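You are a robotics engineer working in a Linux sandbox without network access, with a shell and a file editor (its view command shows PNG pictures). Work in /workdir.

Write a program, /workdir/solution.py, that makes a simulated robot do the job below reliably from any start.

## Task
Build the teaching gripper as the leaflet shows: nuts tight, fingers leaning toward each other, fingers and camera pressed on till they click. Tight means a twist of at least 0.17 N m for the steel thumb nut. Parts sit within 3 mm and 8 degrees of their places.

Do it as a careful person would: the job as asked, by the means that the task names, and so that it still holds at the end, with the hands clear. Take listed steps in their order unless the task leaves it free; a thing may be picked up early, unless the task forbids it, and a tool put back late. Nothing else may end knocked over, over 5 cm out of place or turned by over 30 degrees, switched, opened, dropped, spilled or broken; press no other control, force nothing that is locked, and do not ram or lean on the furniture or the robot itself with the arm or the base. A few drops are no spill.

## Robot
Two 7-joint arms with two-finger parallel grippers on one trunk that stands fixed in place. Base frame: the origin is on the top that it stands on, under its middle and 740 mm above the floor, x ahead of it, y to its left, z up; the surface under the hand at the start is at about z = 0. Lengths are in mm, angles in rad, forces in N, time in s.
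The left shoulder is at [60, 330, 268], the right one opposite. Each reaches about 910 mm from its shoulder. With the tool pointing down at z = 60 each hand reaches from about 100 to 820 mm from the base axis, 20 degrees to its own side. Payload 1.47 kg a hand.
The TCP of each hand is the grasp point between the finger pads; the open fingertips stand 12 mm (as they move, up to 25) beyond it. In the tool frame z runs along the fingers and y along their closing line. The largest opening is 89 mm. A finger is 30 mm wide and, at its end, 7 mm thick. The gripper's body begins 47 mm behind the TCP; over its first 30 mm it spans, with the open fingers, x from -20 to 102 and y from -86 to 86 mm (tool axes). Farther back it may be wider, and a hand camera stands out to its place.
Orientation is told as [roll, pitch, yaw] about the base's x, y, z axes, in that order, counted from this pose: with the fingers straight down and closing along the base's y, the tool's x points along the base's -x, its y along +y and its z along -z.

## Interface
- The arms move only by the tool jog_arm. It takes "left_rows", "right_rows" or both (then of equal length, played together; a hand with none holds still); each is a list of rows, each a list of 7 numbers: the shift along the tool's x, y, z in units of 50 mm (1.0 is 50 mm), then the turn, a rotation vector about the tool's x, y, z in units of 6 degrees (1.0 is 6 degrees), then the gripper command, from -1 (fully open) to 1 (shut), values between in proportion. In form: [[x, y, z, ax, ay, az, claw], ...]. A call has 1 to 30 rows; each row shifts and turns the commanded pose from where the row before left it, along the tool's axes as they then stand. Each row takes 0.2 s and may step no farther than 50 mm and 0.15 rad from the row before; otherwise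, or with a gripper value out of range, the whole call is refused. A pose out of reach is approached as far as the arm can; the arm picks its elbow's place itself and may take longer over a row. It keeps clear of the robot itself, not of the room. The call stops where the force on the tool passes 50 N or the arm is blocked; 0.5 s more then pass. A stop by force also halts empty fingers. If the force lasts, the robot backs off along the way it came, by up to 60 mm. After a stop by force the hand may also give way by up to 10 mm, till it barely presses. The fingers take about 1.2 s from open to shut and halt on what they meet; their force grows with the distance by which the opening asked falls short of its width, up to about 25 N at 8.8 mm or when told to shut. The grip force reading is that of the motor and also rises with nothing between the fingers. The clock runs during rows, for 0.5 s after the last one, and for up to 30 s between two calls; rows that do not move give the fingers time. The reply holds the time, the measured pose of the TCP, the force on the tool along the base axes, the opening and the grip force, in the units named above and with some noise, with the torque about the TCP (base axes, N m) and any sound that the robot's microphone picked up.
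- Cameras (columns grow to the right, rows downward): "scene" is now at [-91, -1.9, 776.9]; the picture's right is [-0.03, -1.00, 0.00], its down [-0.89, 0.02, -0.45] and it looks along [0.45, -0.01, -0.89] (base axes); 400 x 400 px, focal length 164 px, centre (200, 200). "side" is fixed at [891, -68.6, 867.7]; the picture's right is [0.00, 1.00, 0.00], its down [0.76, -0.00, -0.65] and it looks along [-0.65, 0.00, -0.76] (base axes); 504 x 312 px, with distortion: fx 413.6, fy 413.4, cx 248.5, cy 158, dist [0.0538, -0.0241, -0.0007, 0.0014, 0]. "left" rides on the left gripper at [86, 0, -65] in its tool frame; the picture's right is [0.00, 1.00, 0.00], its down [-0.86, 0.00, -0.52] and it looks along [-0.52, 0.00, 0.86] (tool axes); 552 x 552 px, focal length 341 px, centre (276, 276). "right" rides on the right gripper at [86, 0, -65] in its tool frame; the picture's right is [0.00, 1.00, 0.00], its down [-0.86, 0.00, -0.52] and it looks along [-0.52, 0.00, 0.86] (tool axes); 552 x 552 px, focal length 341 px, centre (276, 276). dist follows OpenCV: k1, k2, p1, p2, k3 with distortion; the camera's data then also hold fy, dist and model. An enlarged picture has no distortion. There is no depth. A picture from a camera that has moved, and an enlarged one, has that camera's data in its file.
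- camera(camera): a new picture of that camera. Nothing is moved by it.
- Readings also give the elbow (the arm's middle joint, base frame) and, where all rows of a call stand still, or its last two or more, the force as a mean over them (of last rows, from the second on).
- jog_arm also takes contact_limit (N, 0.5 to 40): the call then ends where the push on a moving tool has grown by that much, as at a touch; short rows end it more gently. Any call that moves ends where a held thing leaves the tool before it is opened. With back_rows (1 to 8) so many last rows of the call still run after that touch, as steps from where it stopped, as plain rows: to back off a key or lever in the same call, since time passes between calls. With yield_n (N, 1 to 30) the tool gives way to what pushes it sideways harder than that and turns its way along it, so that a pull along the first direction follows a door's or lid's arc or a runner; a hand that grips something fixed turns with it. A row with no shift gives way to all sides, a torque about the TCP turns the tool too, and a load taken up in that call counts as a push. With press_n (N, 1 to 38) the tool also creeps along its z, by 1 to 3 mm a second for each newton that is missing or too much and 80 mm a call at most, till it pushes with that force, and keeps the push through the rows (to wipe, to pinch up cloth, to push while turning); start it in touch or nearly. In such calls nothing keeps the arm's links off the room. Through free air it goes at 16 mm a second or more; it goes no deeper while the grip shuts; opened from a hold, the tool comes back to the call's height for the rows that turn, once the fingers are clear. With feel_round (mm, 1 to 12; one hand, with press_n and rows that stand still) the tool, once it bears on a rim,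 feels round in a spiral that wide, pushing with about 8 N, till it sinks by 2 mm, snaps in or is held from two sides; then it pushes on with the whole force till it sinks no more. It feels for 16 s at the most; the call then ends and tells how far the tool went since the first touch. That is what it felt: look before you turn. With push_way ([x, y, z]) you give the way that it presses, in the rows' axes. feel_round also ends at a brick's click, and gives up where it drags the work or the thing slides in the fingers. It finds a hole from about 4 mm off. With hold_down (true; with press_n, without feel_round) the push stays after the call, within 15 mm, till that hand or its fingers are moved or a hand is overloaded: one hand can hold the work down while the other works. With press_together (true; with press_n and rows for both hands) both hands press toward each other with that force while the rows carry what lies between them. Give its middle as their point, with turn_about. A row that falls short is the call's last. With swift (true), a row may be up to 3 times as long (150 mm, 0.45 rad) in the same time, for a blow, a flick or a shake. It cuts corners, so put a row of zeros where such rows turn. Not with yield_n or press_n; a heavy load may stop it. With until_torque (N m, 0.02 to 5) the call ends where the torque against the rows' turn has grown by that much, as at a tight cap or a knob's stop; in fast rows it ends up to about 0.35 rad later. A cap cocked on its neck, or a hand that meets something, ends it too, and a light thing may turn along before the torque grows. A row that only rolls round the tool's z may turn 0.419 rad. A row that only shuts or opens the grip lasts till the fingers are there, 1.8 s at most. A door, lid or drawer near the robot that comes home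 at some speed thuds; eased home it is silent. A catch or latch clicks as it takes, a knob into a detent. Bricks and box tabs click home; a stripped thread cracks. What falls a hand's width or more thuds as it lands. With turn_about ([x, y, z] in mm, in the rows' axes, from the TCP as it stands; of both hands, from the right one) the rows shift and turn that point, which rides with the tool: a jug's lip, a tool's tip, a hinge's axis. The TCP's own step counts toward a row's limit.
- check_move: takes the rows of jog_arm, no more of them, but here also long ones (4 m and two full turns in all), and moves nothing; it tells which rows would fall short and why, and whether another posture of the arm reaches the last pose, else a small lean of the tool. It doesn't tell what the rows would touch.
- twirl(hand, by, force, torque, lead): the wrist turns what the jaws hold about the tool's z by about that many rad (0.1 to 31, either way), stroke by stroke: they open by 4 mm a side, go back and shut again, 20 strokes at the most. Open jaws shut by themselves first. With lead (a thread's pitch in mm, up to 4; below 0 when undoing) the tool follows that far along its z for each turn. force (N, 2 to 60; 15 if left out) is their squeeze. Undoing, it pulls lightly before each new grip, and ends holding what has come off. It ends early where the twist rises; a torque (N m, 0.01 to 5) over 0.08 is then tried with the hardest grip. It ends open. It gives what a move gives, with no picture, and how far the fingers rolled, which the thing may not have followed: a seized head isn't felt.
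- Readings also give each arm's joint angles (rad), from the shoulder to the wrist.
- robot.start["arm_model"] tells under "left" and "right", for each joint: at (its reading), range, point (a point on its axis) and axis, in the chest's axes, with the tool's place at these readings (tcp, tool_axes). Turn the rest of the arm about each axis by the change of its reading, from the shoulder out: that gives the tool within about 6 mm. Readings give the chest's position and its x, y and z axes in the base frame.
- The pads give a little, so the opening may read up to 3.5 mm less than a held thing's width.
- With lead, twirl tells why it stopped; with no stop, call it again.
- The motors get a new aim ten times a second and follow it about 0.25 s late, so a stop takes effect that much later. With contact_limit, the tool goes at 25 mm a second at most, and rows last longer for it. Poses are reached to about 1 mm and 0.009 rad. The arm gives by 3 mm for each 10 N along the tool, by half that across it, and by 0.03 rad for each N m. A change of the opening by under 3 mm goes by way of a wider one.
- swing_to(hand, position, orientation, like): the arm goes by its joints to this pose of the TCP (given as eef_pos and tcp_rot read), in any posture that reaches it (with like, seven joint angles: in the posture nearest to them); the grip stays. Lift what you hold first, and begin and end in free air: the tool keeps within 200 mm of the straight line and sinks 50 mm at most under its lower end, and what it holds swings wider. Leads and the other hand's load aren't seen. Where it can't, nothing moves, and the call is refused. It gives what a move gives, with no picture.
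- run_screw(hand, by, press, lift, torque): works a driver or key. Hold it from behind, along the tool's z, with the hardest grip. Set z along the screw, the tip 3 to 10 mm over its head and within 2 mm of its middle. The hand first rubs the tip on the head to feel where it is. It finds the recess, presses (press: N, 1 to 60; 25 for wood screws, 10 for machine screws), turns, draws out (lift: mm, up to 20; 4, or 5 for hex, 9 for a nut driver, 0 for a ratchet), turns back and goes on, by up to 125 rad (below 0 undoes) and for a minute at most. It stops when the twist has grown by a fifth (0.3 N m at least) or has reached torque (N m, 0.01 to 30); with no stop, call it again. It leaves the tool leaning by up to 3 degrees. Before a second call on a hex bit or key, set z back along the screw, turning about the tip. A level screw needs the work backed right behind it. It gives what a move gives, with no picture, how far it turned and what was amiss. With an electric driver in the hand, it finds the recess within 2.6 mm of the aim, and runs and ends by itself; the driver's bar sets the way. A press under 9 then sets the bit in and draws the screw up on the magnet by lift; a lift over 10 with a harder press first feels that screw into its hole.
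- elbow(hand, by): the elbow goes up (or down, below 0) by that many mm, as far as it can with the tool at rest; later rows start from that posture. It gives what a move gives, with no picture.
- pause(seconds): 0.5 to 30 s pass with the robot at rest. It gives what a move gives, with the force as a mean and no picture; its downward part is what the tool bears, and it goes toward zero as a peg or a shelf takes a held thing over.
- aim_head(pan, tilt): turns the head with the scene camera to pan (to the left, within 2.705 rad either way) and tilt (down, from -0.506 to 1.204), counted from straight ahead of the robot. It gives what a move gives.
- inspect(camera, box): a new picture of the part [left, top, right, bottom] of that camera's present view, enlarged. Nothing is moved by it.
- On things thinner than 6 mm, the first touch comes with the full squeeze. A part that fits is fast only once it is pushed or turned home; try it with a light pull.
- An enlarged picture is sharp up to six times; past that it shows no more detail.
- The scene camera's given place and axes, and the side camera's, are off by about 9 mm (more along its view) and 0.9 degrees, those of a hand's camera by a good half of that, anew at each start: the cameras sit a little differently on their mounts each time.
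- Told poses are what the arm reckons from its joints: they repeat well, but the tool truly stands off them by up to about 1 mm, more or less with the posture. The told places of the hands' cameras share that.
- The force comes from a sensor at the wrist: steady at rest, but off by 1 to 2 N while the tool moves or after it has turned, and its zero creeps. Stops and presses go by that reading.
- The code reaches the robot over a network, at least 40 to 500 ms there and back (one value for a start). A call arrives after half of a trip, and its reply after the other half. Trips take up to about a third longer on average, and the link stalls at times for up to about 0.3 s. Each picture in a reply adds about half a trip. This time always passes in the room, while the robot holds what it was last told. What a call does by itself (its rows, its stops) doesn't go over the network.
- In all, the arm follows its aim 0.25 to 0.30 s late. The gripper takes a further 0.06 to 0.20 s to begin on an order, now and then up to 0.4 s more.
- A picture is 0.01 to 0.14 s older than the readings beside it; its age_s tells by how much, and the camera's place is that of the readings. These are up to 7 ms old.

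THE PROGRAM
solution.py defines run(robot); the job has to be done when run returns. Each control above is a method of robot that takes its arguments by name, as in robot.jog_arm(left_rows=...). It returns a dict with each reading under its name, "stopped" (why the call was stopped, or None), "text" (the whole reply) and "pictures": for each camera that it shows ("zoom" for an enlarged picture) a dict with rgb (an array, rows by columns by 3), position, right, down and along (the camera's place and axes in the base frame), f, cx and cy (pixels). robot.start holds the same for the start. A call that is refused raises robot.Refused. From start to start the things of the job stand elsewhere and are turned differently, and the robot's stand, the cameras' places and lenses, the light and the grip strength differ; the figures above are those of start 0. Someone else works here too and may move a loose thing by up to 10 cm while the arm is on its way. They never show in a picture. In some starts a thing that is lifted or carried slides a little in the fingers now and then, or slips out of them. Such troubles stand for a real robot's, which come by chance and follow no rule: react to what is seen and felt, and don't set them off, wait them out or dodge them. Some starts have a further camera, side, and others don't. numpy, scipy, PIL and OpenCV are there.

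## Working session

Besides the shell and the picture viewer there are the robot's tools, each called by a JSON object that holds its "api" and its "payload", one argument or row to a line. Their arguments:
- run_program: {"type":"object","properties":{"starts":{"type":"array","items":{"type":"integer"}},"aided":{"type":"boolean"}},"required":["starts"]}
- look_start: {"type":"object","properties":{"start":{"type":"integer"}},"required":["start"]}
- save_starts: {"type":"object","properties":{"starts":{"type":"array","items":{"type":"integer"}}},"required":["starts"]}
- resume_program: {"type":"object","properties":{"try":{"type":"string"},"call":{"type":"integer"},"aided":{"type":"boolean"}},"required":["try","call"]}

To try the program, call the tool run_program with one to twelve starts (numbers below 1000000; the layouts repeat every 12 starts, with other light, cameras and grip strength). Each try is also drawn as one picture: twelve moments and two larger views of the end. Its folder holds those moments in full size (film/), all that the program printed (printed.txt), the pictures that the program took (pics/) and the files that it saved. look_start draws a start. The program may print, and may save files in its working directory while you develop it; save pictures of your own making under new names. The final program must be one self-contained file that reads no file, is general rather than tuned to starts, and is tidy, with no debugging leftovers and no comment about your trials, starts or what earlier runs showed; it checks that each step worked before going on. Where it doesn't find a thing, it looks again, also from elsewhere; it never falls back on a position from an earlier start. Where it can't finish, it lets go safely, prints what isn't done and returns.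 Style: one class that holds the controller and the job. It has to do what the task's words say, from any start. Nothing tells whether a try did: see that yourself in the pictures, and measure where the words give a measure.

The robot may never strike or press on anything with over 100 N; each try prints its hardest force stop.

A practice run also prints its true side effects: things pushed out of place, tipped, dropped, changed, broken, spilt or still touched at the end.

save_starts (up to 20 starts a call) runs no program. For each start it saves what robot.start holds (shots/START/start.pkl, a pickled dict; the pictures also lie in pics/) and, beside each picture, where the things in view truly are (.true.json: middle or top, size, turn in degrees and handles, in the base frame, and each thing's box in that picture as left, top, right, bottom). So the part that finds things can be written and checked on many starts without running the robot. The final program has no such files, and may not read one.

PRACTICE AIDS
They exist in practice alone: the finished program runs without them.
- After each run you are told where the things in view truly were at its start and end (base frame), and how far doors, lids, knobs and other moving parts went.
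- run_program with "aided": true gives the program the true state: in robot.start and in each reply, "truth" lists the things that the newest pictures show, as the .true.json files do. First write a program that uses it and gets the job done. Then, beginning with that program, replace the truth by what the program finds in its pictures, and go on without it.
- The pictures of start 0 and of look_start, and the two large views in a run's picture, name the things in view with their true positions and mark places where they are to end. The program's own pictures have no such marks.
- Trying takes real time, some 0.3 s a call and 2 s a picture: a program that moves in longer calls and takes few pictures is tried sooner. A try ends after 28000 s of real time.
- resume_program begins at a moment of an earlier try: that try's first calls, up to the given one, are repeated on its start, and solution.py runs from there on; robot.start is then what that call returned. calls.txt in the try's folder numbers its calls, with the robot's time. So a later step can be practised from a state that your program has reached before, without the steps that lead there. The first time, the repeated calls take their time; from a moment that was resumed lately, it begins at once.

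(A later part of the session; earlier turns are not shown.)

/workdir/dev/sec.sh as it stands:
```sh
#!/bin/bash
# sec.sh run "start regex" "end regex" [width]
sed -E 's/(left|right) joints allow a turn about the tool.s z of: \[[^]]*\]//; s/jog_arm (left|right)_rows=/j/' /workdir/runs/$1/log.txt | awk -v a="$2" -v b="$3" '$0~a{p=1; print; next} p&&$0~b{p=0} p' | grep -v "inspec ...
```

```bash
cd /workdir/dev && cat p3_vis.py
```

```text
# ---------------------------------------------------------------- seeing

View = namedtuple("View", "rgb slopes camera f centre hand")
Fit = namedtuple("Fit", "pose score seen count information")

WORK_AREA = np.array([[20.0, -620.0], [700.0, 620.0]])
RESTING = [5, 5, 0.5, 0.003, 0.003, 0.2]
TUMBLED = [5, 5, 5, 0.2, 0.2, 0.2]
STEEP = 0.6
NEUTRAL = 90
BORDER = 300
COLOUR_AXES = np.float32([[0.33, 0.34, 0.33], [0.7, 0.0, -0.7], [-0.5, 1.0, -0.5]])


def make_view(picture, camera, hand=()):
    """A picture with its colour gradients, the pose of the camera and the bodies of the hand that carries it."""
    rgb = np.asarray(picture["rgb"], np.uint8)
    smooth = cv2.GaussianBlur(rgb.astype(np.float32), (0, 0), 0.8) @ COLOUR_AXES.T
    gain = 160 / (cv2.blur(cv2.blur(smooth[..., 0], (51, 51)), (51, 51))[..., None] + 30)
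    slopes = [cv2.Scharr(smooth, cv2.CV_32F, i, 1 - i) / 32 * gain for i in (1, 0)]
    return View(rgb, slopes, camera, picture["f"], np.array([picture["cx"], picture["cy"]]) - 0.5, hand)


def project(view, points):
    local = apply(inverse(view.camera), points)
    return view.centre + view.f * local[..., :2] / np.maximum(local[..., 2:], 1.0)


def on_level(view, pixels, z):
    """Where the rays through these pixels meet the level plane at height z."""
    flat = (np.asarray(pixels, float) - view.centre) / view.f
    rays = np.concatenate([flat, np.ones(flat.shape[:-1] + (1,))], -1) @ view.camera[:3, :3].T
    return view.camera[:3, 3] + rays * (z - view.camera[2, 3]) / np.minimum(rays[..., 2:], -1e-3)


def sample(image, pixels):
    grid = pixels.reshape(len(pixels), -1, 2).astype(np.float32)
    values = cv2.remap(image, grid, None, cv2.INTER_LINEAR, borderMode=cv2.BORDER_CONSTANT)
    return values.reshape(pixels.shape[:-1] + image.shape[2:])


def hidden(points, eye, bodies, margin):
    """Which points lie behind one of the bodies (shape, pose), grown by the margin."""
    out = np.zeros(len(points), bool)
    for shape, T in bodies:
        back = inverse(T)
        local, source = apply(back, points), apply(back, eye)
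        aside = np.linalg.norm(np.cross(unit(local - source), shape.middle - source), axis=1)
        near = np.flatnonzero(aside < radius_of(shape) + 3)
        for sides in shape.planes if len(near) else ():
            a = local[near] @ sides[:, :3].T + sides[:, 3] - margin
            b = sides[:, :3] @ source + sides[:, 3] - margin
            t = a / np.where(np.abs(a - b) < 1e-9, 1e-9, a - b)
            enter = np.where(a > 0, np.where(b > 0, 2.0, t), 0.0).max(1)
            out[near] |= enter < np.where((a <= 0) & (b > 0), t, 1.0).min(1)
    return out


def facing_edges(shape, eye):
    """The edge points that show from this place, their tangents, and which of them lie on an outline."""
    rays = unit(eye - shape.points)
    facing = np.einsum("nij,nj->ni", shape.faces, rays) > 0
    rim = facing[:, 0] ^ facing[:, 1]
    keep = rim | (facing.all(1) & shape.sharp)
    outward = unit(shape.faces[keep].sum(1))
    across = unit(np.cross(shape.tangents[keep], rays[keep]))
    across *= np.sign((across * outward).sum(1, keepdims=True))
    rim, tangents = rim[keep], shape.tangents[keep]
    points = shape.points[keep] + shape.radii[keep, None] * np.where(rim[:, None], across, outward)
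    keep = ~hidden(points, eye, [(shape, np.eye(4))], -0.1 - 0.45 * shape.radii.max())
    return points[keep], tangents[keep], rim[keep]


def visible_edges(shape, T, view, others=()):
    """The facing edges of a posed shape that lie in a view and that nothing hides, and their share of all."""
    eye = view.camera[:3, 3]
    points, tangents, rim = facing_edges(shape, apply(inverse(T), eye))
    world = apply(T, points)
    pixels = project(view, world)
    keep = (pixels > 3).all(1) & (pixels < np.array(view.rgb.shape[1::-1]) - 4).all(1)
    keep[keep] = ~hidden(world[keep], eye, [*others, *view.hand], 0.6)
    return points[keep], tangents[keep], rim[keep], keep.mean()


def pixels_per_mm(view, point):
    return view.f / max(apply(inverse(view.camera), point)[2], 60.0)


def edge_lines(view, T, points, tangents):
    """Pixels and unit normals of posed edge points."""
    pixels = project(view, apply(T, points))
    along = unit(project(view, apply(T, points + 0.1 * tangents)) - pixels)
    return pixels, along[..., ::-1] * [1, -1]


def nearest_edges(view, pixels, normals, reach):
    """Offsets along the normals to the likeliest edges in the picture, and how clear those are (0 to 1)."""
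    steps = np.linspace(-1, 1, 41) * (2 * reach + 2)
    grid = pixels[:, None] + normals[:, None] * steps[None, :, None]
    gx, gy = (sample(slope, grid) for slope in view.slopes)
    nx, ny = normals[:, 0, None, None], normals[:, 1, None, None]
    across = np.linalg.norm(gx * nx + gy * ny, axis=2)
    strength = np.maximum(across - np.linalg.norm(gx * ny - gy * nx, axis=2), 0)
    left, middle, right = across[:, :-2], across[:, 1:-1], across[:, 2:]
    merit = np.sqrt(strength[:, 1:-1]) * ((middle > left) & (middle >= right))
    best = (merit * np.exp(-0.5 * (steps[1:-1] / reach) ** 2)).argmax(1)
    at = np.arange(len(pixels)), best
    bend = np.maximum(2 * middle[at] - left[at] - right[at], 1e-6)
    offsets = steps[best + 1] + np.clip((right[at] - left[at]) / bend, -1, 1) * (steps[1] - steps[0]) / 2
    return offsets, merit[at] ** 4 / (merit[at] ** 4 + 2.5 ** 2)


def fit_pose(shape, T, views, spread, reach, others=(), expected=None):
    """Refines a pose so that the shape's edges lie on the pictures' edges.

    spread is how far each of the six pose values may be off the expected pose;
    reach is how far (mm) an edge is sought at first.
    """
    expected = T if expected is None else expected
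    prior = np.diag(1 / np.asarray(spread, float) ** 2)
    scales = [pixels_per_mm(view, apply(T, shape.middle)) for view in views]
    finest = [max(1.0, 0.2 * scale) for scale in scales]
    rounds = 4 + int(max(0.0, np.log(reach * scales[0] / finest[0]) / np.log(1.35)))
    for turn in range(rounds):
        if turn % 3 == 0:
            edges = [visible_edges(shape, T, view, others) for view in views]
        slopes, offsets, weights, widths, rims = [], [], [], [], []
        for view, scale, fine, (points, tangents, rim, _) in zip(views, scales, finest, edges):
            if len(points) < 8:
                continue
            width = max(fine, reach * scale / 1.35 ** turn)
            pixels, normals = edge_lines(view, T, points, tangents)
            offset, clear = nearest_edges(view, pixels, normals, width)
            world = apply(T, points)
            local = apply(inverse(view.camera), world)
            slope = np.c_[normals, -(normals * local[:, :2]).sum(1) / local[:, 2]] * view.f / local[:, 2:]
            slope = slope @ view.camera[:3, :3].T
            slopes.append(np.c_[slope, np.cross(world - T[:3, 3], slope)])
            offsets.append(offset)
            weights.append(clear)
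            widths.append(np.full(len(points), width))
            rims.append(np.where(rim, 1.0, 0.4))
        if not slopes:
            return Fit(T, 0.0, 0.0, 0.0, np.zeros((6, 6)))
        J, offset, clear, width, worth = map(np.concatenate, (slopes, offsets, weights, widths, rims))
        step = np.zeros(6)
        for _ in range(4):
            agree = 1 / (1 + ((offset - J @ step) / width) ** 2) ** 2
            weight = clear * worth * agree / width ** 2 * min(1.0, 150 / len(J))
            information = J.T @ (J * weight[:, None])
            step = np.linalg.solve(information + prior, J.T @ (weight * offset) - prior @ difference(T, expected))
        T = nudged(T, step)
    close = np.exp(-0.5 * ((offset - J @ step) / (1.2 * width)) ** 2)
    return Fit(T, np.average(clear * close, weights=worth), np.mean([e[3] for e in edges]), worth.sum(), information)


def edge_maps(view, mask=None):
    """For eight directions, how clear an edge lies at or beside each pixel; masked pixels stay neutral."""
    gx, gy = view.slopes
    xx, xy, yy = (gx * gx).sum(2), (gx * gy).sum(2), (gy * gy).sum(2)
    across = [np.sqrt(np.abs(xx * np.cos(a) ** 2 + xy * np.sin(2 * a) + yy * np.sin(a) ** 2))
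              for a in np.arange(8, dtype=np.float32) * np.float32(np.pi / 8)]
    strengths = [np.maximum(across[k] - across[k - 4], 0) ** 2 for k in range(8)]
    maps = np.array([cv2.dilate(np.uint8(255 * s / (s + 4.0 ** 2)), np.ones((3, 3))) for s in strengths])
    if mask is not None:
        maps[:, mask] = NEUTRAL
    return np.pad(maps, ((0, 0), (BORDER, BORDER), (BORDER, BORDER)), constant_values=NEUTRAL)


@functools.lru_cache(maxsize=None)
def template(kind, direction):
    """A fixed number of edge points and their tangents, as seen from afar in this direction."""
    shape = SHAPES[kind]
    points, tangents, rim = facing_edges(shape, shape.middle + 900 * unit(np.array(direction, float)))
    picks = np.repeat(np.arange(len(points)), np.where(rim, 3, 1))
    picks = picks[np.linspace(0, len(picks) - 1, 64 if radius_of(shape) < 120 else 192).astype(int)]
    return np.array([points[picks], points[picks] + 0.1 * tangents[picks]])


def match(kind, view, maps, poses, reach):
    """Slides the shape, in each of the poses, up to reach pixels over the edge maps.

    Gives the best score and place for each pose.
    """
    poses, middle = np.array(poses), SHAPES[kind].middle
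    middles = poses[:, :3, :3] @ middle + poses[:, :3, 3]
    directions = np.rint(6 * unit(np.einsum("nji,nj->ni", poses[:, :3, :3], view.camera[:3, 3] - middles)))
    points = np.array([template(kind, tuple(direction)) for direction in directions])
    pixels = project(view, np.einsum("nij,nabj->nabi", poses[:, :3, :3], points) + poses[:, None, None, :3, 3])
    along = pixels[:, 1] - pixels[:, 0]
    layers = np.rint(np.arctan2(along[..., 0], -along[..., 1]) * 8 / np.pi).astype(int) % 8
    reach, (_, height, width) = int(min(reach, BORDER // 2)), maps.shape
    u, v = np.clip(np.rint(pixels[:, 0]) + BORDER, reach, np.array([width, height]) - reach - 1).astype(int).T
    steps = np.arange(-reach, reach + 1, int(np.clip(1.5 * pixels_per_mm(view, middles[0]), 2, 4)))
    shifts = np.stack(np.meshgrid(steps, steps), -1).reshape(-1, 2)
    cells, offsets = (layers * height + v.T) * width + u.T, shifts @ [1, width]
    scores = np.array([maps.take(row[:, None] + offsets).sum(0, dtype=np.uint16) for row in cells])
    found = project(view, middles) + shifts[scores.argmax(1)]
    poses[:, :3, 3] += on_level(view, found, middles[:, 2:]) - middles
    return scores.max(1) / 255 / cells.shape[1], poses


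def best_fit(kind, view, poses, reach, spread):
    """The best fit of a shape that lies, in one of the poses, within reach pixels of where that pose has it."""
    scores, found = match(kind, view, edge_maps(view), poses, reach)
    first = 2 + 1.5 / pixels_per_mm(view, found[0][:3, 3])
    fits = [fit_pose(SHAPES[kind], found[i], [view], spread, first) for i in np.argsort(-scores)[:3]]
    return max(fits, key=lambda fit: fit.score)


def shrunk(view, zoom):
    rgb = cv2.resize(view.rgb, None, fx=zoom, fy=zoom, interpolation=cv2.INTER_AREA)
    cx, cy = (view.centre + 0.5) * zoom
    return make_view({"rgb": rgb, "f": view.f * zoom, "cx": cx, "cy": cy}, view.camera, view.hand)


def held_fit(kind, expected, pivot, view):
    """The fit of a held part that may have slid down along z, or turned about y at the pivot."""
    shape = SHAPES[kind]
    steady = fit_pose(shape, expected, [view], [0.4, 0.3, 1, 0.005, 0.02, 0.01], 1.5)
    if steady.score > PARTS[kind].close_score + 0.15:
        return steady
    slips = list(itertools.product(np.arange(-6, 16, 1.5), np.arange(-70, 71, 3.5) * DEG))
    poses = [pose(*(pivot - fall * UP), pitch=turn) @ pose(*-pivot) @ expected for fall, turn in slips]
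    small = shrunk(view, min(1.0, 1.5 / pixels_per_mm(view, expected[:3, 3])))
    scores, _ = match(kind, small, edge_maps(small), poses, 0)
    fits = [fit_pose(shape, poses[i], [view], [0.4 + 4 * abs(slips[i][1]), 0.3, 3, 0.01, 0.04, 0.01], 1.5)
            for i in np.argsort(-scores)[:16]]
    slid = max(fits, key=evidence)
    return slid if slid.score > steady.score + 0.08 else steady


def sighting(carrier, slopes, view, fit, floor):
    """What a fit tells of a camera's mount: how its carrier stands, the pose of the thing in the camera, a weight.

    slopes is how the carrier moves with each joint; it is None where the thing seen is the carrier itself.
    """
    covariance = 0.3 * np.linalg.inv(fit.information + 1e-6 * np.eye(6)) + np.diag(np.repeat(floor, 3) ** 2)
    return carrier, slopes, inverse(view.camera) @ fit.pose, np.linalg.cholesky(np.linalg.inv(covariance)).T


def fit_mount(sightings, mount, mount_spread, base, base_spread):
    """The camera's mount, the base's pose and the joints' offsets that agree best with the sightings."""
    def misfit(x):
        errors = [x / spread]
        for carrier, slopes, seen, weight in sightings:
            at, thing = (carrier, carrier) if slopes is None else (nudged(carrier, slopes @ x[12:]), nudged(base, x[6:12]))
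            errors.append(weight @ difference(at @ nudged(mount, x[:6]) @ seen, thing))
        return np.concatenate(errors)

    spread = np.r_[np.repeat(mount_spread, 3), base_spread, np.full(7, 0.005)]
    x = least_squares(misfit, np.zeros(19), x_scale=np.minimum(spread, 1), loss="soft_l1", f_scale=2).x
    return nudged(mount, x[:6]), nudged(base, x[6:12]), x[12:]


def covered(view, bodies, margin):
    """The pixels in which the bodies hide the table, or which show it at a slant or outside the work area."""
    side = len(view.rgb)
    ticks = (np.arange(side // 4) + 0.5) * side / (side // 4) - 0.5
    ground = on_level(view, np.stack(np.meshgrid(ticks, ticks), -1).reshape(-1, 2), 0.0)
    mask = ((ground[:, :2] < WORK_AREA[0]) | (ground[:, :2] > WORK_AREA[1])).any(1)
    mask |= unit(view.camera[:3, 3] - ground)[:, 2] < STEEP
    mask[~mask] = hidden(ground[~mask], view.camera[:3, 3], bodies, margin)
    return cv2.resize(mask.reshape(side // 4, -1).astype(np.float32), (side, side)) > 0.3


def has_colour(kind, rgb, table):
    """Which of these colours could be the part's, given the table's colour."""
    red, green, blue = np.moveaxis(np.log((rgb + 5.0) / (table + 5.0)), -1, 0)
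    colour, (low, high) = np.stack([green, red - green, blue - green], -1), np.transpose(PARTS[kind].colour)
    return ((colour > low) & (colour < high)).all(-1)


def colour_fits(kind, T, view, table, others):
    """Whether the picture has the part's colour where this pose puts it."""
    shape = SHAPES[kind]
    points = apply(T, shape.skin[::len(shape.skin) // 100])
    pixels = project(view, points[~hidden(points, view.camera[:3, 3], others + [(shape, T)], -0.7)])
    pixels = pixels[((pixels > 0) & (pixels < len(view.rgb) - 1)).all(1)]
    return len(pixels) >= 8 and bool(has_colour(kind, np.median(sample(view.rgb, pixels), axis=0), table))


def share_hidden(body, eye, others):
    shape, T = body
    return hidden(apply(T, shape.skin[::4]), eye, others, 0.0).mean()


def in_line(first, second, eye):
    """Whether one of two bodies mostly covers the other, as seen from the eye."""
    return any(hidden(eye + 3 * (apply(T, shape.skin[::4]) - eye), eye, [other], 0.5).mean() > 0.45
               for (shape, T), other in ((first, second), (second, first)))


def evidence(fit):
    return (fit.score - 0.42) * np.sqrt(fit.count)


def find_parts(view, stances, known):
    """The parts that stand on the table beside the known bodies, as pairs of kind and fit.

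    stances gives, for each kind sought, the poses about the origin in which it may stand.
    """
    known = [*known, *view.hand]
    mask = covered(view, known, 1.5)
    if mask.all():
        return []
    maps, table = edge_maps(view, mask), np.median(view.rgb[~mask], axis=0)
    busy = maps[:, BORDER:-BORDER, BORDER:-BORDER].max(0) > 190
    cell = int(np.clip(view.f * min(0.14, 48 / view.camera[2, 3]), 40, 140))
    candidates = []
    for top, left in itertools.product(range(0, len(busy), cell), repeat=2):
        if busy[top:top + cell, left:left + cell].sum() < 25:
            continue
        for kind, poses in stances.items():
            poses = poses.copy()
            middles = poses[:, :3, :3] @ SHAPES[kind].middle + poses[:, :3, 3]
            poses[:, :3, 3] += on_level(view, [[left + cell / 2, top + cell / 2]], middles[:, 2:]) - middles
            scores, poses = match(kind, view, maps, poses, 0.6 * cell)
            candidates += [(scores[i], kind, poses[i]) for i in np.argsort(-scores)[:3] if scores[i] > 0.5]
    fits, tried = [], []
    for score, kind, T in sorted(candidates, key=lambda candidate: -candidate[0]):
        middle = apply(T, SHAPES[kind].middle)
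        rivals = [best for best, other, at in tried if other == kind and np.linalg.norm(at - middle) < 15]
        if len(rivals) < 4 and score > max(rivals, default=0) - 0.08 and colour_fits(kind, T, view, table, known):
            tried.append((score, kind, middle))
            fits.append((kind, fit_pose(SHAPES[kind], T, [view], RESTING, 2.5, known)))
    found = []
    for kind, fit in sorted(fits, key=lambda pair: -evidence(pair[1])):
        body = SHAPES[kind], fit.pose
        if (convincing(kind, fit) and not sinks_into(body, known)
                and not any(in_line(body, (SHAPES[other], rival.pose), view.camera[:3, 3]) for other, rival in found)):
            found.append((kind, fit))
    return found


def convincing(kind, fit):
    return fit.score > PARTS[kind].score and fit.seen > 0.65


def unexplained(view, bodies, mask):
    """The view's edge maps without the masked pixels and the edges of the known bodies."""
    maps = edge_maps(view, mask)
    marks = np.zeros_like(maps)
    for body in bodies:
        points, tangents, _, _ = visible_edges(*body, view, [other for other in bodies if other is not body])
        pixels, normals = edge_lines(view, body[1], points, tangents)
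        u, v = np.rint(pixels).astype(int).T + BORDER
        for beside in (-1, 0, 1):
            marks[np.rint(np.arctan2(normals[:, 1], normals[:, 0]) * 8 / np.pi + beside).astype(int) % 8, v, u] = 1
    marks = np.array([cv2.dilate(layer, np.ones((5, 5))) for layer in marks])
    return np.where(marks, np.minimum(maps, NEUTRAL), maps)


@functools.lru_cache(maxsize=None)
def tumbles(kind):
    """Poses of a part that is turned every way about its middle at the origin."""
    part, centred = PARTS[kind], pose(*-SHAPES[kind].middle)
    heights = np.linspace(1, 0.55 if kind == "cover" else -1, 150 if kind == "cover" else 450)
    turns = [pose(yaw=a) @ centred for a in np.arange(0, part.symmetry + 1e-3, (4 if kind == "cover" else 10) * DEG)]
    return np.vstack([pose(yaw=2.4 * i, pitch=np.arccos(z)) @ turns for i, z in enumerate(heights)])


def find_tumbled(kind, views, furniture, things, around):
    """The likeliest fits of a part that lies any way up, on or against the known bodies, near a point."""
    shape, radius, bodies = SHAPES[kind], radius_of(SHAPES[kind]), furniture + things
    scale = np.clip(55 / radius, 0.4, 1.4)
    smalls = [shrunk(view, scale / pixels_per_mm(view, around)) for view in views]
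    cells = np.mgrid[-160:161:5, -160:161:5, 5:100:5].reshape(3, -1).T + [*around[:2], 0]
    maps, tables, signs = [], [], []
    for small in smalls:
        mask = covered(small, [*furniture, *small.hand], 2)
        maps.append(unexplained(small, things, mask))
        tables.append(np.median(small.rgb[~covered(small, [*bodies, *small.hand], 2)], axis=0))
        coloured = cv2.dilate(np.uint8(has_colour(kind, small.rgb, tables[-1])), np.ones((5, 5)))
        busy = np.float32(coloured * (maps[-1][:, BORDER:-BORDER, BORDER:-BORDER].max(0) > 170))
        density = cv2.GaussianBlur(busy, (0, 0), 0.5 * radius * scale)
        shown = ~hidden(cells, small.camera[:3, 3], things, -2)
        signs.append(shown * sample(density, project(small, cells).reshape(65, -1, 2)).ravel() + 0.05)
    votes, fits = np.prod(signs, axis=0), []
    for _ in range(6):
        cell, first = cells[votes.argmax()], np.argmax([sign[votes.argmax()] for sign in signs])
        votes[np.linalg.norm((cells - cell) * [1, 1, 0.4], axis=1) < 0.8 * radius + 8] = 0
        scores, poses = match(kind, smalls[first], maps[first], pose(*cell) @ tumbles(kind), (0.6 * radius + 6) * scale)
        rays = unit(poses[:, :3, :3] @ shape.middle + poses[:, :3, 3] - views[first].camera[:3, 3])
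        poses = [pose(*depth * rays[i]) @ poses[i] for i in np.argsort(-scores)[:40] for depth in range(-36, 37, 3)]
        scores = sum(match(kind, small, layers, poses, 2)[0] for small, layers in zip(smalls, maps)).reshape(40, -1)
        tries = [fit_pose(shape, poses[25 * i + scores[i].argmax()], views, TUMBLED, 1.5 + 1.5 / scale, bodies)
                 for i in np.argsort(-scores.max(1))[:6]]
        fits.append(max(tries, key=lambda fit: evidence(fit) - 9 * sinks_into((shape, fit.pose), bodies)))
    found = []
    for fit in sorted(fits, key=evidence, reverse=True):
        if (fit.score > PARTS[kind].score - 0.08 and fit.seen > 0.4
                and not sinks_into((shape, fit.pose), bodies)
                and not any(in_line((shape, fit.pose), (shape, other.pose), views[0].camera[:3, 3]) for other in found)
                and sum(colour_fits(kind, fit.pose, *both, bodies) for both in zip(views, tables)) > 1):
            found.append(fit)
    return found


def any_way_up(kind, T, views, bodies):
    """The best fit among a pose and its quarter turns about the part's own axes."""
    shape, fits = SHAPES[kind], []
    for turn in Rotation.create_group("O").as_matrix():
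        about = pose(*shape.skin.mean(0) - turn @ shape.skin.mean(0))
        about[:3, :3] = turn
        fits.append(fit_pose(shape, T @ about, views, TUMBLED, 3, bodies))
    return max(fits, key=evidence)
```

```bash
cd /workdir/dev && python fv.py 021_start83 57 && grep -n "cover" ../runs/021_start83/log.txt | grep -a "truth\|FIT" | sed -E "s/.*\('cover'/cover/" | sed 's/  */ /g' | cut -c1-150 | head -8
```

```text
cover, [539.0, -239.0, 19.0], -60.0, 0)]
610: FIT54 pick cover Fit([543.7 -246.2 15.8 0.0 -0.0 30.4] sc 0.68 seen 0.91 n 451) moved [ 0.16 0.32 -0.04] [0.02 0.01 0. ]
611: FIT55 pick cover Fit([543.7 -246.3 15.9 -0.0 -0.0 30.4] sc 0.68 seen 0.96 n 1027) moved [0.14 0.18 0.07] [ 0. -0.03 -0.01]
cover, [330.0, -10.0, 110.0], 90.0, 0)]
cover, [330.0, -10.0, 110.0], 90.0, 0)]
634: FIT57 held_fit cover Fit([-0.6 -0.0 -9.0 -0.0 0.1 -89.8] sc 0.78 seen 0.56 n 266) moved [-0.04 -0.01 -0. ] [ 0.12 -0.07 0.25]
cover, [328.0, -9.0, 108.0], 90.0, 0)]
cover, [328.0, -9.0, 108.0], 90.0, 0)]
```

```bash
cd /workdir/dev && ./sec.sh 021_start83 ">place cover" ">do_step nut 1" 190 | grep -v "^<face\|^>face\|^>plan\|^>fetch\|^<fetch\|^>measure\|^>let_go\|^>pick" | sed -E "s/truth .*\('cover'/cover/" | tail -32; grep -a "<calibrate\|offsets\|mount" ../runs/021_start83/log.txt | cut -c1-200 | head
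```

```text
#359 j15 contact_limit=15 t920 [457.9, -474.8, 76.4] [  0.3   0.1 134.7] F[-0.1, -0.3, -0.8] M[0.04, -0.01, -0.01] op 79.9 gf 26.9 
#360 j2 t921 [457.8, -474.7, 76.1] [  0.3   0.  134.7] F[-0.07, -0.15, -0.89] M[0.04, -0.01, 0.0] op 79.9 gf 27.6 
<pick True 
>place cover Plan(2.0 right g[-0.0 -0.0 -9.3 180.0 0.0 -90.0] w80 pick[458.0 -474.6 14.4 0.3 -0.1 134.8] place[329.3 0.6 72.1 0.0 -0.0 -89.9])
#362 j30 t928 [329.5, 0.0, 125.5] [  0.    0.1 -90.4] F[0.1, 1.0, -1.8] M[-0.17, -0.01, 0.0] op 79.9 gf 27.3 
#363 j6 t930 [329.9, 0.2, 121.3] [ -0.1   0.1 -89.9] F[0.2, 0.9, -1.7] M[-0.17, 0.0, 0.0] op 79.9 gf 27.2 
#364 j2 t931 [329.9, 0.2, 121.4] [  0.    0.1 -89.9] F[0.02, 0.8, -1.61] M[-0.15, -0.04, 0.0] op 79.9 gf 27.2 
cover, [330.0, 0.0, 108.0], 90.0, 0)]
FIT68 measure_seat base Fit([329.6 0.5 44.9 0.0 -0.0 0.1] sc 0.94 seen 0.04 n 44) moved [ 0.32 -0.11  0.16] [ 0.01 -0.   -0.01]
<measure_seat [329.6 0.5 57.9 0.0 -0.0 0.1] 
cover, [330.0, 0.0, 108.0], 90.0, 0)]
FIT69 held_fit cover Fit([0.2 -0.0 -11.1 -179.9 -0.0 90.0] sc 0.90 seen 0.71 n 325) moved [-0.41 -0.05  0.21] [ 0.03 -0.05  0.04]
>settle [329.7 0.7 104.0 -0.0 0.0 -90.0]
#368 j5 contact_limit=10 t933 [329.8, -0.4, 103.9] [  0.    0.1 -90.3] F[0.2, -0.1, -0.8] M[0.01, 0.02, 0.0] op 79.9 gf 27.8 
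#369 j5 t935 [329.9, -0.2, 103.5] [  0.    0.1 -90.3] F[0.1, 0.3, -0.6] M[-0.05, 0.01, 0.0] op 79.9 gf 27.3 
#370 j5 t937 [330.8, 0.0, 103.9] [  0.    0.1 -89.8] F[0.1, 0.0, -0.9] M[0.0, 0.01, 0.0] op 79.9 gf 27.9 
#371 j5 t938 [330.9, 0.0, 104.1] [  0.    0.1 -89.8] F[0.1, 0.4, -0.7] M[-0.06, 0.03, 0.0] op 79.9 gf 27.6 
>insert cover [329.7 0.7 74.0 -0.0 0.0 -90.0]
#372 j30 contact_limit=3 t946 [330.8, -0.1, 74.0] [  0.    0.1 -89.9] F[-0.2, 0.3, -0.4] M[0.02, -0.05, -0.03] op 79.9 gf 27.2   STOP:row 30 : touch
cover, [331.0, 0.0, 61.0], 90.0, 0)]
FIT70 held_fit cover Fit([0.2 -0.0 -11.1 -179.9 0.0 90.0] sc 0.87 seen 0.71 n 325) moved [ 0.02  0.04 -0.  ] [-0.07 -0.02 -0.01]
<insert True 
>release cover [329.7 0.7 74.0 -0.0 0.0 -90.0]
#374 j3 t948 [330.8, -0.1, 74.0] [  0.    0.1 -89.9] F[-0.08, 0.18, -0.13] M[-0.03, 0.0, 0.0] op 88.4 gf 0.1 
#375 j7 t950 [330.1, -0.7, 148.8] [  0.    0.1 -89.9] F[-0.2, -0.1, 0.0] M[0.01, -0.03, 0.0] op 88.4 gf 0.1 
>confirm cover 0.00
cover, [331.0, 0.0, 61.0], 90.0, 0)]
FIT71 sight cover Fit([330.1 0.4 57.7 -0.1 -0.0 0.1] sc 0.94 seen 0.79 n 413) moved [ 0.8  -0.2  -0.03] [-0.13 -0.02  0.04]
<confirm True 
<place True 
<bring True cpu 11
<do_step True cpu 23
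    <calibrate (view, view, view, view, view, view, view) cpu 6
    <calibrate (view, view, view, view, view, view, view) cpu 5
```

View /workdir/pics/a.png

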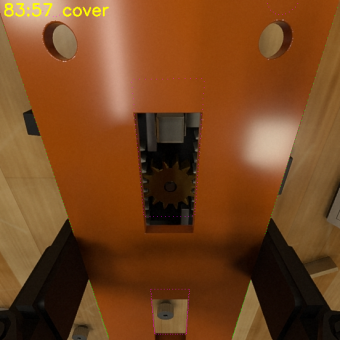

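```bash
cd /workdir/dev && cat fv.py | head -40; S=700 python fv.py 021_start83 54 57; grep -n "cover" p2_shapes.py
```

```text
"""fv.py run n1 n2 ... : overlay of logged fits (RAW=1: no overlay, G=gamma)"""
from lib import *
def getfit(run,n):
    d=pickle.load(open(glob.glob(f'/workdir/runs/{run}/fit_{int(n):03d}_*')[0],'rb'))
    d['all']=[({**SHAPES,'POLE':POLE,'COLUMN':COLUMN,'leaflet':SHAPES['easel']}[k],P) for k,P in d['others']]
    def hand(p):
        if p['at'] is None: return []
        return hand_bodies(p['at'],d['opening'])+([(SHAPES[d['held'][0]],p['at']@d['held'][1])] if d['held'] and d['others'] else [])
    return d,[make_view(dict(rgb=cv2.imdecode(p['png'],1),f=p['f'],cx=p['centre'][0]+.5,cy=p['centre'][1]+.5),p['camera'],hand(p)) for p in d['views']]
def gam(v): return v._replace(rgb=np.uint8(255*(v.rgb/255)**float(os.environ.get('G',1))))
if __name__=='__main__':
    ims=[]; run=None
    for a in sys.argv[1:]:
        if '_' in a: run=a; continue
        d,vs=getfit(run,a)
        for v in vs[:int(os.environ.get('V',9))]:
            im=draw(gam(v),[] if 'RAW' in os.environ else [(SHAPES[d['kind']],d['fit'])],d['all'])
            cv2.putText(im,f'{run.split("start")[1]}:{a} {d["kind"]}',(5,25),0,.9,(255,255,0),2); ims.append(im)
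    sheet(ims,'/workdir/pics/a.png',min(int(os.environ.get('C',4)),len(ims)),int(os.environ.get('S',340)))
48:def cover_shape():
66:    "cover": cover_shape(),
88:    "cover": Part(np.pi, 2 * DEG, 0.66, 0.72, [(-0.8, 0.2), (0.12, 0.6), (-1.2, 0.1)]),
101:    return np.array(turns + [turn @ flip for turn in turns if kind in ("pinion", "spacer", "cover")])
113:                     for z in ((0, 16) if kind == "cover" else (0,))])
```

View /workdir/pics/a.png

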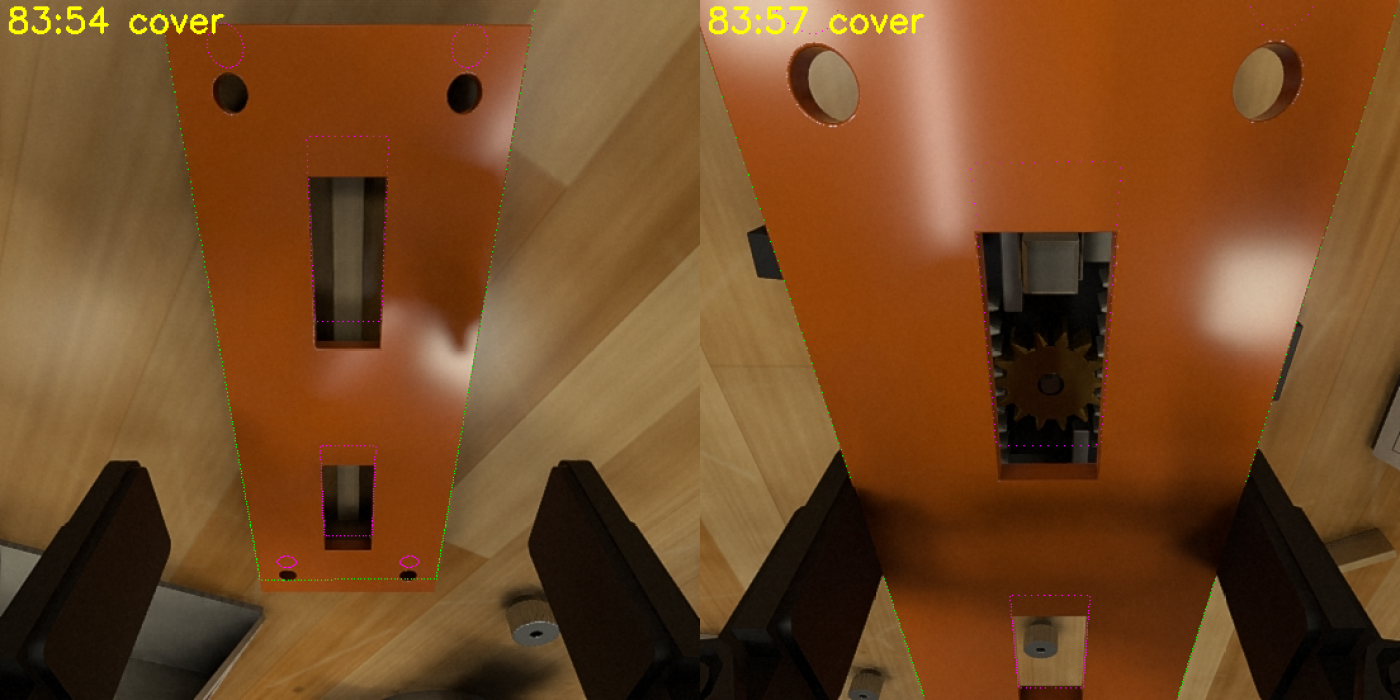

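```bash
cd /workdir/dev && cat lib.py | head -60; cat wrap.py | head -120; sed -n 40,135p p2_shapes.py
```

```text
import glob,pickle,sys,os
os.environ["OMP_NUM_THREADS"]="1"; os.environ["OPENBLAS_NUM_THREADS"]="1"
for _f in sorted(glob.glob('/workdir/dev/p[0-9]_*.py')): exec(compile(open(_f).read(),_f,'exec'))
sys.path.insert(0,'/workdir/dev')
from sheet import sheet
np.set_printoptions(precision=3,suppress=True,linewidth=200)
NOM=np.eye(4); NOM[:3,:3]=np.array([[0,1,0],[-.8557,0,-.5175],[-.5175,0,.8557]]).T; NOM[:3,:3]=Rotation.from_matrix(NOM[:3,:3]).as_matrix(); NOM[:3,3]=86,0,-65
def load(g): return [pickle.load(open(f,'rb')) for f in sorted(glob.glob('/workdir/runs/'+g))]
def toolT(d,key='tool'):
    T=np.eye(4); T[:3,3],T[:3,:3]=d[key]; return T
def camT(d):
    T=np.eye(4); T[:3,3]=d['position']; T[:3,:3]=Rotation.from_matrix(np.c_[d['right'],d['down'],d['along']]).as_matrix(); return T
def draw(view,items,others=(),k=1):
    im=cv2.resize(view.rgb,None,fx=k,fy=k,interpolation=cv2.INTER_CUBIC)
    for sh,T in items:
        p,t,rim,_=visible_edges(sh,T,view,others)
        for (u,v),r in zip((project(view,apply(T,p))+.5)*k-.5,rim):
            cv2.circle(im,(int(round(u)),int(round(v))),1 if k>1 or view.f>700 else 0,(0,255,0) if r else (255,0,255),-1)
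    return im
def tri(views,pix):
    A=np.zeros((3,3)); b=np.zeros(3)
    for v,p in zip(views,pix):
        d=unit(v.camera[:3,:3]@np.r_[(np.array(p)-v.centre)/v.f,1]); M=np.eye(3)-np.outer(d,d); A+=M; b+=M@v.camera[:3,3]
    X=np.linalg.solve(A,b); return X
def show(T): return np.r_[T[:3,3],Rotation.from_matrix(T[:3,:3]).as_euler('xyz')/DEG].round(2)
def thaw(v):
    if isinstance(v, tuple):
        if v[0] == "@shape": return {**SHAPES, "POLE": POLE, "COLUMN": COLUMN}[v[1]]
        if v[0] == "@nt": return globals()[v[1]](*map(thaw, v[2]))
        return (list if v[0] == "@list" else tuple)(map(thaw, v[1]))
    if isinstance(v, dict): return {k: thaw(x) for k, x in v.items()}
    return v
def builder(run,call):
    b=Builder.__new__(Builder); b.put_at, b.first_seen, b.taken_from = np.zeros(3), [], pose(); vars(b).update(thaw(pickle.load(open('/workdir/runs/%s/state_%04d.pkl'%(run,call),'rb')))); return b


# ================= dev wrapper =================
import warnings as _w; _w.filterwarnings("ignore", "Gimbal")
import pickle as _pk, time as _tm, traceback as _tb, base64 as _b64, zlib as _zl, re as _re, sys as _sys
np.set_printoptions(precision=2, suppress=True, linewidth=220)
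_LOG = []
_N = {"call": 0, "fit": 0, "depth": 0}
def _log(*a):
    with open("log.txt", "a") as f:
        print("  " * _N["depth"] + " ".join(map(str, a)), file=f)
def _show(T):
    return "[" + " ".join("%.1f" % v for v in np.r_[T[:3, 3], Rotation.from_matrix(T[:3, :3]).as_euler("xyz") / DEG]) + "]"
def _fmt(v):
    if isinstance(v, np.ndarray) and v.shape == (4, 4): return _show(v)
    if isinstance(v, np.ndarray): return str(v) if v.size < 10 else "arr"
    if isinstance(v, View): return "view"
    if isinstance(v, Shape): return _name(v)
    if isinstance(v, Plan): return "Plan(%.1f %s g%s w%.0f pick%s place%s)" % (v.cost, v.hand, _show(v.grasp.pose), v.grasp.width, _show(v.pick), _show(v.place))
    if isinstance(v, Step): return v.name
    if isinstance(v, Fit): return "Fit(%s sc %.2f seen %.2f n %d)" % (_show(v.pose), v.score, v.seen, v.count)
    if isinstance(v, (tuple, list)): return "(" + ", ".join(map(_fmt, v)) + ")" if len(v) < 8 else "list%d" % len(v)
    if isinstance(v, dict): return "{" + ",".join(map(str, v)) + "}"
    if isinstance(v, float): return "%.2f" % v
    return str(v)[:60]
def _name(shape):
    return next((k for k, s in {**SHAPES, "POLE": POLE, "COLUMN": COLUMN}.items() if s is shape), "other")
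class _Proxy:
    def __init__(self, robot):
        self._r = robot; self.start = robot.start; self.Refused = robot.Refused; self.b = None
    def __getattr__(self, name):
        def f(**kw):
            _N["call"] += 1
            short = {k: (len(v) if k.endswith("rows") else np.round(v, 2).tolist() if isinstance(v, list) else v) for k, v in kw.items() if k not in ("position", "orientation", "hand")}
            if name == "jog_arm" and "HOOK" in globals(): kw = HOOK(self.b, kw)
            try:
                r = getattr(self._r, name)(**kw)
            except self._r.Refused as e:
                _log("#%d" % _N["call"], name, short, "REFUSED", e); raise
            h = self.b.hand
            if name == "check_move":
                if h + " hand would fall short" in r: _log("#%d" % _N["call"], "SHORT of", short, r["text"][:260])
                return r
            line = ""
            if h + "_eef_pos" in r:
                line = "t%.0f %s %s F%s M%s op %.1f gf %.1f" % (r["time"], r[h + "_eef_pos"], (np.array(r[h + "_tcp_rot"]) / DEG).round(1), r.get(h + "_mean force", r[h + "_wrist_force"]), r[h + "_moment"], r[h + "_opening"], r[h + "_grasp_force"])
                extra = [l for l in r["text"].split("\n") if l and not _re.match(r"(time|left_|right_|chest |head pan|left joints allow|right joints allow|stopped)", l)]
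                line += " " + " | ".join(extra) + ("  STOP:" + _re.sub(r"; the commanded pose.*|stopped in |\(\w+ hand\)", "", str(r["stopped"])).replace("the force on the tool changed by as much as was asked", "touch") if r["stopped"] else "")
            _log("#%d" % _N["call"], name, " ".join("%s=%s" % kv for kv in short.items()), line)
            if r.get("truth"):
                with open("truth.txt", "a") as f: print(_N["call"], [(t["name"], t.get("centre"), t.get("yaw"), t.get("tilt")) for t in r["truth"]], file=f)
            if r.get("truth") and name in ("inspect",) and kw["camera"] != "scene":
                _log("     truth", [(t["name"].split()[-1], t.get("centre"), t.get("yaw"), t.get("tilt")) for t in r["truth"] if "centre" in t and np.linalg.norm(np.array(t["centre"][:2]) - self.b.told()[:2, 3]) < 45])
            return r
        return f
_QUIET = set("told opening joints assembly bodies own_bodies seat call play jog look looking_at room_along ways_up is_at lost_load others missing swing nearest viewpoints set_opening use sight rows_through reaches route urgency fits_at free_spot raise_elbow note feel_round height force camera fixed_bodies".split())
def _trace(name, fn):
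    def g(self, *a, **k):
        if name in ("do_step", "search") or name in globals().get("SAVE_AT", ()):
            with open("state_%04d.pkl" % _N["call"], "wb") as f: _pk.dump(_freeze({k: v for k, v in vars(self).items() if k not in ("robot", "state")}), f)
        _log(">" + name, *map(_fmt, a), *["%s=%s" % (x, _fmt(y)) for x, y in k.items()])
        _N["depth"] += 1; t = _tm.process_time()
        try: r = fn(self, *a, **k)
        finally: _N["depth"] -= 1
        t = _tm.process_time() - t
        if not (name in ("travel", "park", "still_holds") and r) and (r is not None or t > 3): _log("<" + name, _fmt(r), "cpu %.0f" % t if t > 3 else "")
        if name == "travel" and r:
            q = best_posture(self.arms[self.hand], self.aim)[0]
            if q is None or np.abs(q - self.joints())[3:].max() > 0.5: _log("POSTURE", self.joints(), q)
        if name in ("survey", "prepare", "search"): _log("LOOSE", [(t.kind, *middle_of(t)[:2].round().astype(int).tolist()) for t in self.loose])
        return r
    return g
def _freeze(v):
    if isinstance(v, Shape): return ("@shape", next(k for k, s in {**SHAPES, "POLE": POLE, "COLUMN": COLUMN}.items() if s is v))
    if isinstance(v, tuple) and hasattr(v, "_fields"): return ("@nt", type(v).__name__, [_freeze(x) for x in v])
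    if isinstance(v, (list, tuple)): return ("@" + type(v).__name__, [_freeze(x) for x in v])
    if isinstance(v, dict): return {k: np.zeros((len(x), 1)) if k == "rgb" else _freeze(x) for k, x in v.items()}
    return v
def _thaw(v):
    if isinstance(v, tuple):
        if v[0] == "@shape": return {**SHAPES, "POLE": POLE, "COLUMN": COLUMN}[v[1]]
        if v[0] == "@nt": return globals()[v[1]](*map(_thaw, v[2]))
        return (list if v[0] == "@list" else tuple)(map(_thaw, v[1]))
    if isinstance(v, dict): return {k: _thaw(x) for k, x in v.items()}
    return v
for _k, _f in list(vars(Builder).items()):
    if callable(_f) and not _k.startswith("_") and _k not in _QUIET: setattr(Builder, _k, _trace(_k, _f))
_fit_pose = fit_pose
def fit_pose(shape, T, views, spread, reach, others=(), expected=None):
    fit = _fit_pose(shape, T, views, spread, reach, others, expected)
    fr = _sys._getframe(1)
    while fr.f_code.co_name.startswith("<"): fr = fr.f_back
    who = fr.f_code.co_name
    if "self" in fr.f_locals and who not in ("review", "find_leaflet", "sight"): _save(who, shape, T, views, others, fit)
    return fit
def _pack(v): return dict(png=cv2.imencode(".png", v.rgb)[1], camera=v.camera, f=v.f, centre=v.centre, at=v.hand[0][1] if v.hand else None)
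def _wrapfit(name, unpack):
    fn = globals()[name]
    def g(*a):
        t = _tm.process_time(); fit = fn(*a)
        kind, T, views, others = unpack(*a)
        if name == "find_tumbled": _log("CANDS", _fmt(fit))
        _save(name, SHAPES[kind], T, views, others, (fit[0] if fit else Fit(T, 0, 0, 0, 0)) if isinstance(fit, list) else fit)
        if _tm.process_time() - t > 5: _log("cpu", round(_tm.process_time() - t))
        return fit
    globals()[name] = g
_wrapfit("held_fit", lambda k, T, p, v: (k, T, [v], []))
_wrapfit("any_way_up", lambda *a: a)
_wrapfit("find_tumbled", lambda k, v, f, b, p: (k, pose(*p), v, f + b))
_sight = Builder.sight
def _sighted(self, step, view=None, height=0.0):
    view = view or self.look(at=apply(self.seat(step), SHAPES[step.kind].middle), size=2 * radius_of(SHAPES[step.kind]) + 60)
    T = raised(self.seat(step, 0), height); fit = _sight(self, step, view, height)
    _save("sight", SHAPES[step.kind], T, [view], self.bodies(but=step.name), fit or Fit(T, 0, 0, 0, 0))
    return fit
Builder.sight = _sighted
def _save(who, shape, T, views, others, fit):
        b = _N["b"]; _N["fit"] += 1
        d = difference(fit.pose, T)
        _log("FIT%d" % _N["fit"], who, _name(shape), _fmt(fit), "moved", d[:3], d[3:] / DEG)

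def rack_shape():
    teeth = [moved(tooth(-20.7, -15.1, 2.8, 0.75, 11.7), pose(y=50 + (i - 4.5) * TOOTH_ANGLE * PITCH_RADIUS))
             for i in range(9)]
    return make_shape([box(-34, -20.7, -8, 80, 0, 11.7, 0.4), box(-20.7, 8, -8, 8, 0, 11.7, 0.4),
                       box(-8, 8, -8, 8, 11, 25, 0.4), tenon(6, 6, 25, 40)] + teeth)


def cover_shape():
    holes = [(circle(4, z, x, y), side) for x, y in STUDS for z, side in ((5, UP), (0, -UP))]
    slots = [(rectangle(10, 25, z, 0, y), side) for y in (50, -50) for z, side in ((5, UP), (0, -UP))]
    return make_shape([box(-40, 40, -106, 106, 0, 5)], holes + slots, spacing=1.5)


def leaflet_shape():
    sheet = pose(z=4, pitch=0.5)
    frames = [(apply(sheet, [[-0.5, 201, z], [-0.5, -201, z], [-0.5, -201, z + 87], [-0.5, 201, z + 87]]),
               -sheet[:3, 0]) for z in (8, 183)]
    return make_shape([moved(box(0, 2, -210, 210, 0, 297), sheet)], frames, spacing=4)


SHAPES = {
    "base": base_shape(),
    "pinion": pinion_shape(),
    "rack": rack_shape(),
    "spacer": make_shape([drum(7.9, 0.1, 12.9)], [(circle(3.6, 12.9), UP), (circle(3.6, 0.1), -UP)]),
    "cover": cover_shape(),
    "nut": make_shape([drum(9, 0, 4.9), drum(12.3, 4.9, 16)], [(circle(3.5, 16), UP), (circle(3.5, 0), -UP)]),
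    "finger": make_shape([box(-11, 11, -12, 12, 0, 19.8, 0.6), tenon(7, 4, 50, 68, y=13),
                          loft(rectangle(10, 11, 19.8), rectangle(10, 7, 50, y=13))]),
    "tip": make_shape([box(-11.5, 11.5, -8.5, 8.5, 0, 24, 0.8)], [(rectangle(7.8, 4.8, 0), -UP)]),
    "camera": make_shape([box(-12, 12, -21, 21, 0, 22, 0.8), drum(7.6, 22, 30.1, 32)],
                         [(circle(6, 30.1), UP), (rectangle(4.8, 6.8, 0), -UP)]),
    "stand": make_shape([box(-40, 40, y - 6, y + 6, -16, 0) for y in (80, -80)] + [box(-6, 6, -74, 74, -16, -8)],
                        spacing=2),
    "leaflet": leaflet_shape(),
    "easel": make_shape([loft(rectangle(85, 211, 0, x=83), rectangle(4, 211, 266, x=146))], spacing=4),
}


# symmetry: the turn about z that leaves the part as it is; turn_step: how finely its turn is searched;
# score, close_score: the share of its edges that must show in any view and in a close one;
# colour: ranges of log brightness, redness and blueness.
Part = namedtuple("Part", "symmetry turn_step score close_score colour")
PARTS = {
    "pinion": Part(TOOTH_ANGLE, 7 * DEG, 0.45, 0.52, [(-0.9, 0.5), (-0.2, 0.2), (-0.7, 0.1)]),
    "rack": Part(2 * np.pi, 4 * DEG, 0.5, 0.56, [(-0.7, 0.5), (-0.3, 0.0), (0.08, 0.5)]),
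    "spacer": Part(0.0, 1.0, 0.62, 0.68, [(-1.2, 0.1), (-0.45, 0.0), (0.32, 0.9)]),
    "cover": Part(np.pi, 2 * DEG, 0.66, 0.72, [(-0.8, 0.2), (0.12, 0.6), (-1.2, 0.1)]),
    "nut": Part(0.0, 1.0, 0.6, 0.5, [(-0.8, 0.7), (-0.35, 0.05), (0.0, 0.55)]),
    "finger": Part(2 * np.pi, 10 * DEG, 0.6, 0.62, [(-0.9, 0.1), (-0.3, 0.02), (0.12, 0.55)]),
    "tip": Part(np.pi, 12 * DEG, 0.68, 0.72, [(-2.6, -0.35), (-0.25, 0.1), (-0.05, 0.45)]),
    "camera": Part(np.pi, 9 * DEG, 0.65, 0.66, [(-2.6, -0.3), (-0.25, 0.1), (-0.05, 0.45)]),
}


@functools.lru_cache(maxsize=None)
def symmetries(kind):
    """The motions that leave a part as it is."""
    turns = [pose(yaw=a) for a in np.arange(0, 2 * np.pi - 1e-3, PARTS[kind].symmetry or 15 * DEG)]
    flip = pose(z=2 * SHAPES[kind].middle[2], roll=np.pi)
    return np.array(turns + [turn @ flip for turn in turns if kind in ("pinion", "spacer", "cover")])


def laid_at(kind, T, spot=(0, 0)):
    """The part's pose, shifted so that it touches the table with its middle over the spot."""
    shape = SHAPES[kind]
    return pose(*(spot - apply(T, shape.middle)[:2]), -lowest(shape, T)) @ T


def upright_stances(kind):
    part = PARTS[kind]
    return np.array([pose(z=z, yaw=a) for a in np.arange(0, part.symmetry + 1e-3, part.turn_step)
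                     for z in ((0, 16) if kind == "cover" else (0,))])


@functools.lru_cache(maxsize=None)
def ways_to_lie(kind):
    """The poses, other than upright, in which a part can rest on a level plane with its middle over the origin."""
    shape = SHAPES[kind]
    sides, centre = ConvexHull(shape.corners).equations, shape.skin.mean(0)
    heights = -(sides[:, :3] @ centre + sides[:, 3])
    taken, ways = [-UP], []
    for side, height in sorted(zip(sides, heights), key=lambda pair: pair[1]):
        stable = (sides[:, :3] @ (centre + height * side[:3]) + sides[:, 3]).max() < 0.05 and height < 25
        if stable and (symmetries(kind)[:, :3, :3] @ side[:3] @ np.transpose(taken)).max() < np.cos(9 * DEG):
            T = pose()
            T[:3, :3] = Rotation.align_vectors([-UP], [side[:3]])[0].as_matrix()
            taken.append(side[:3])
            ways.append(laid_at(kind, T))
    return ways


def all_stances(kind):
    turns = np.arange(0, 2 * np.pi, min(PARTS[kind].turn_step, 12 * DEG))
    return np.array([*upright_stances(kind), *[pose(yaw=a) @ T for T in ways_to_lie(kind) for a in turns]])
```

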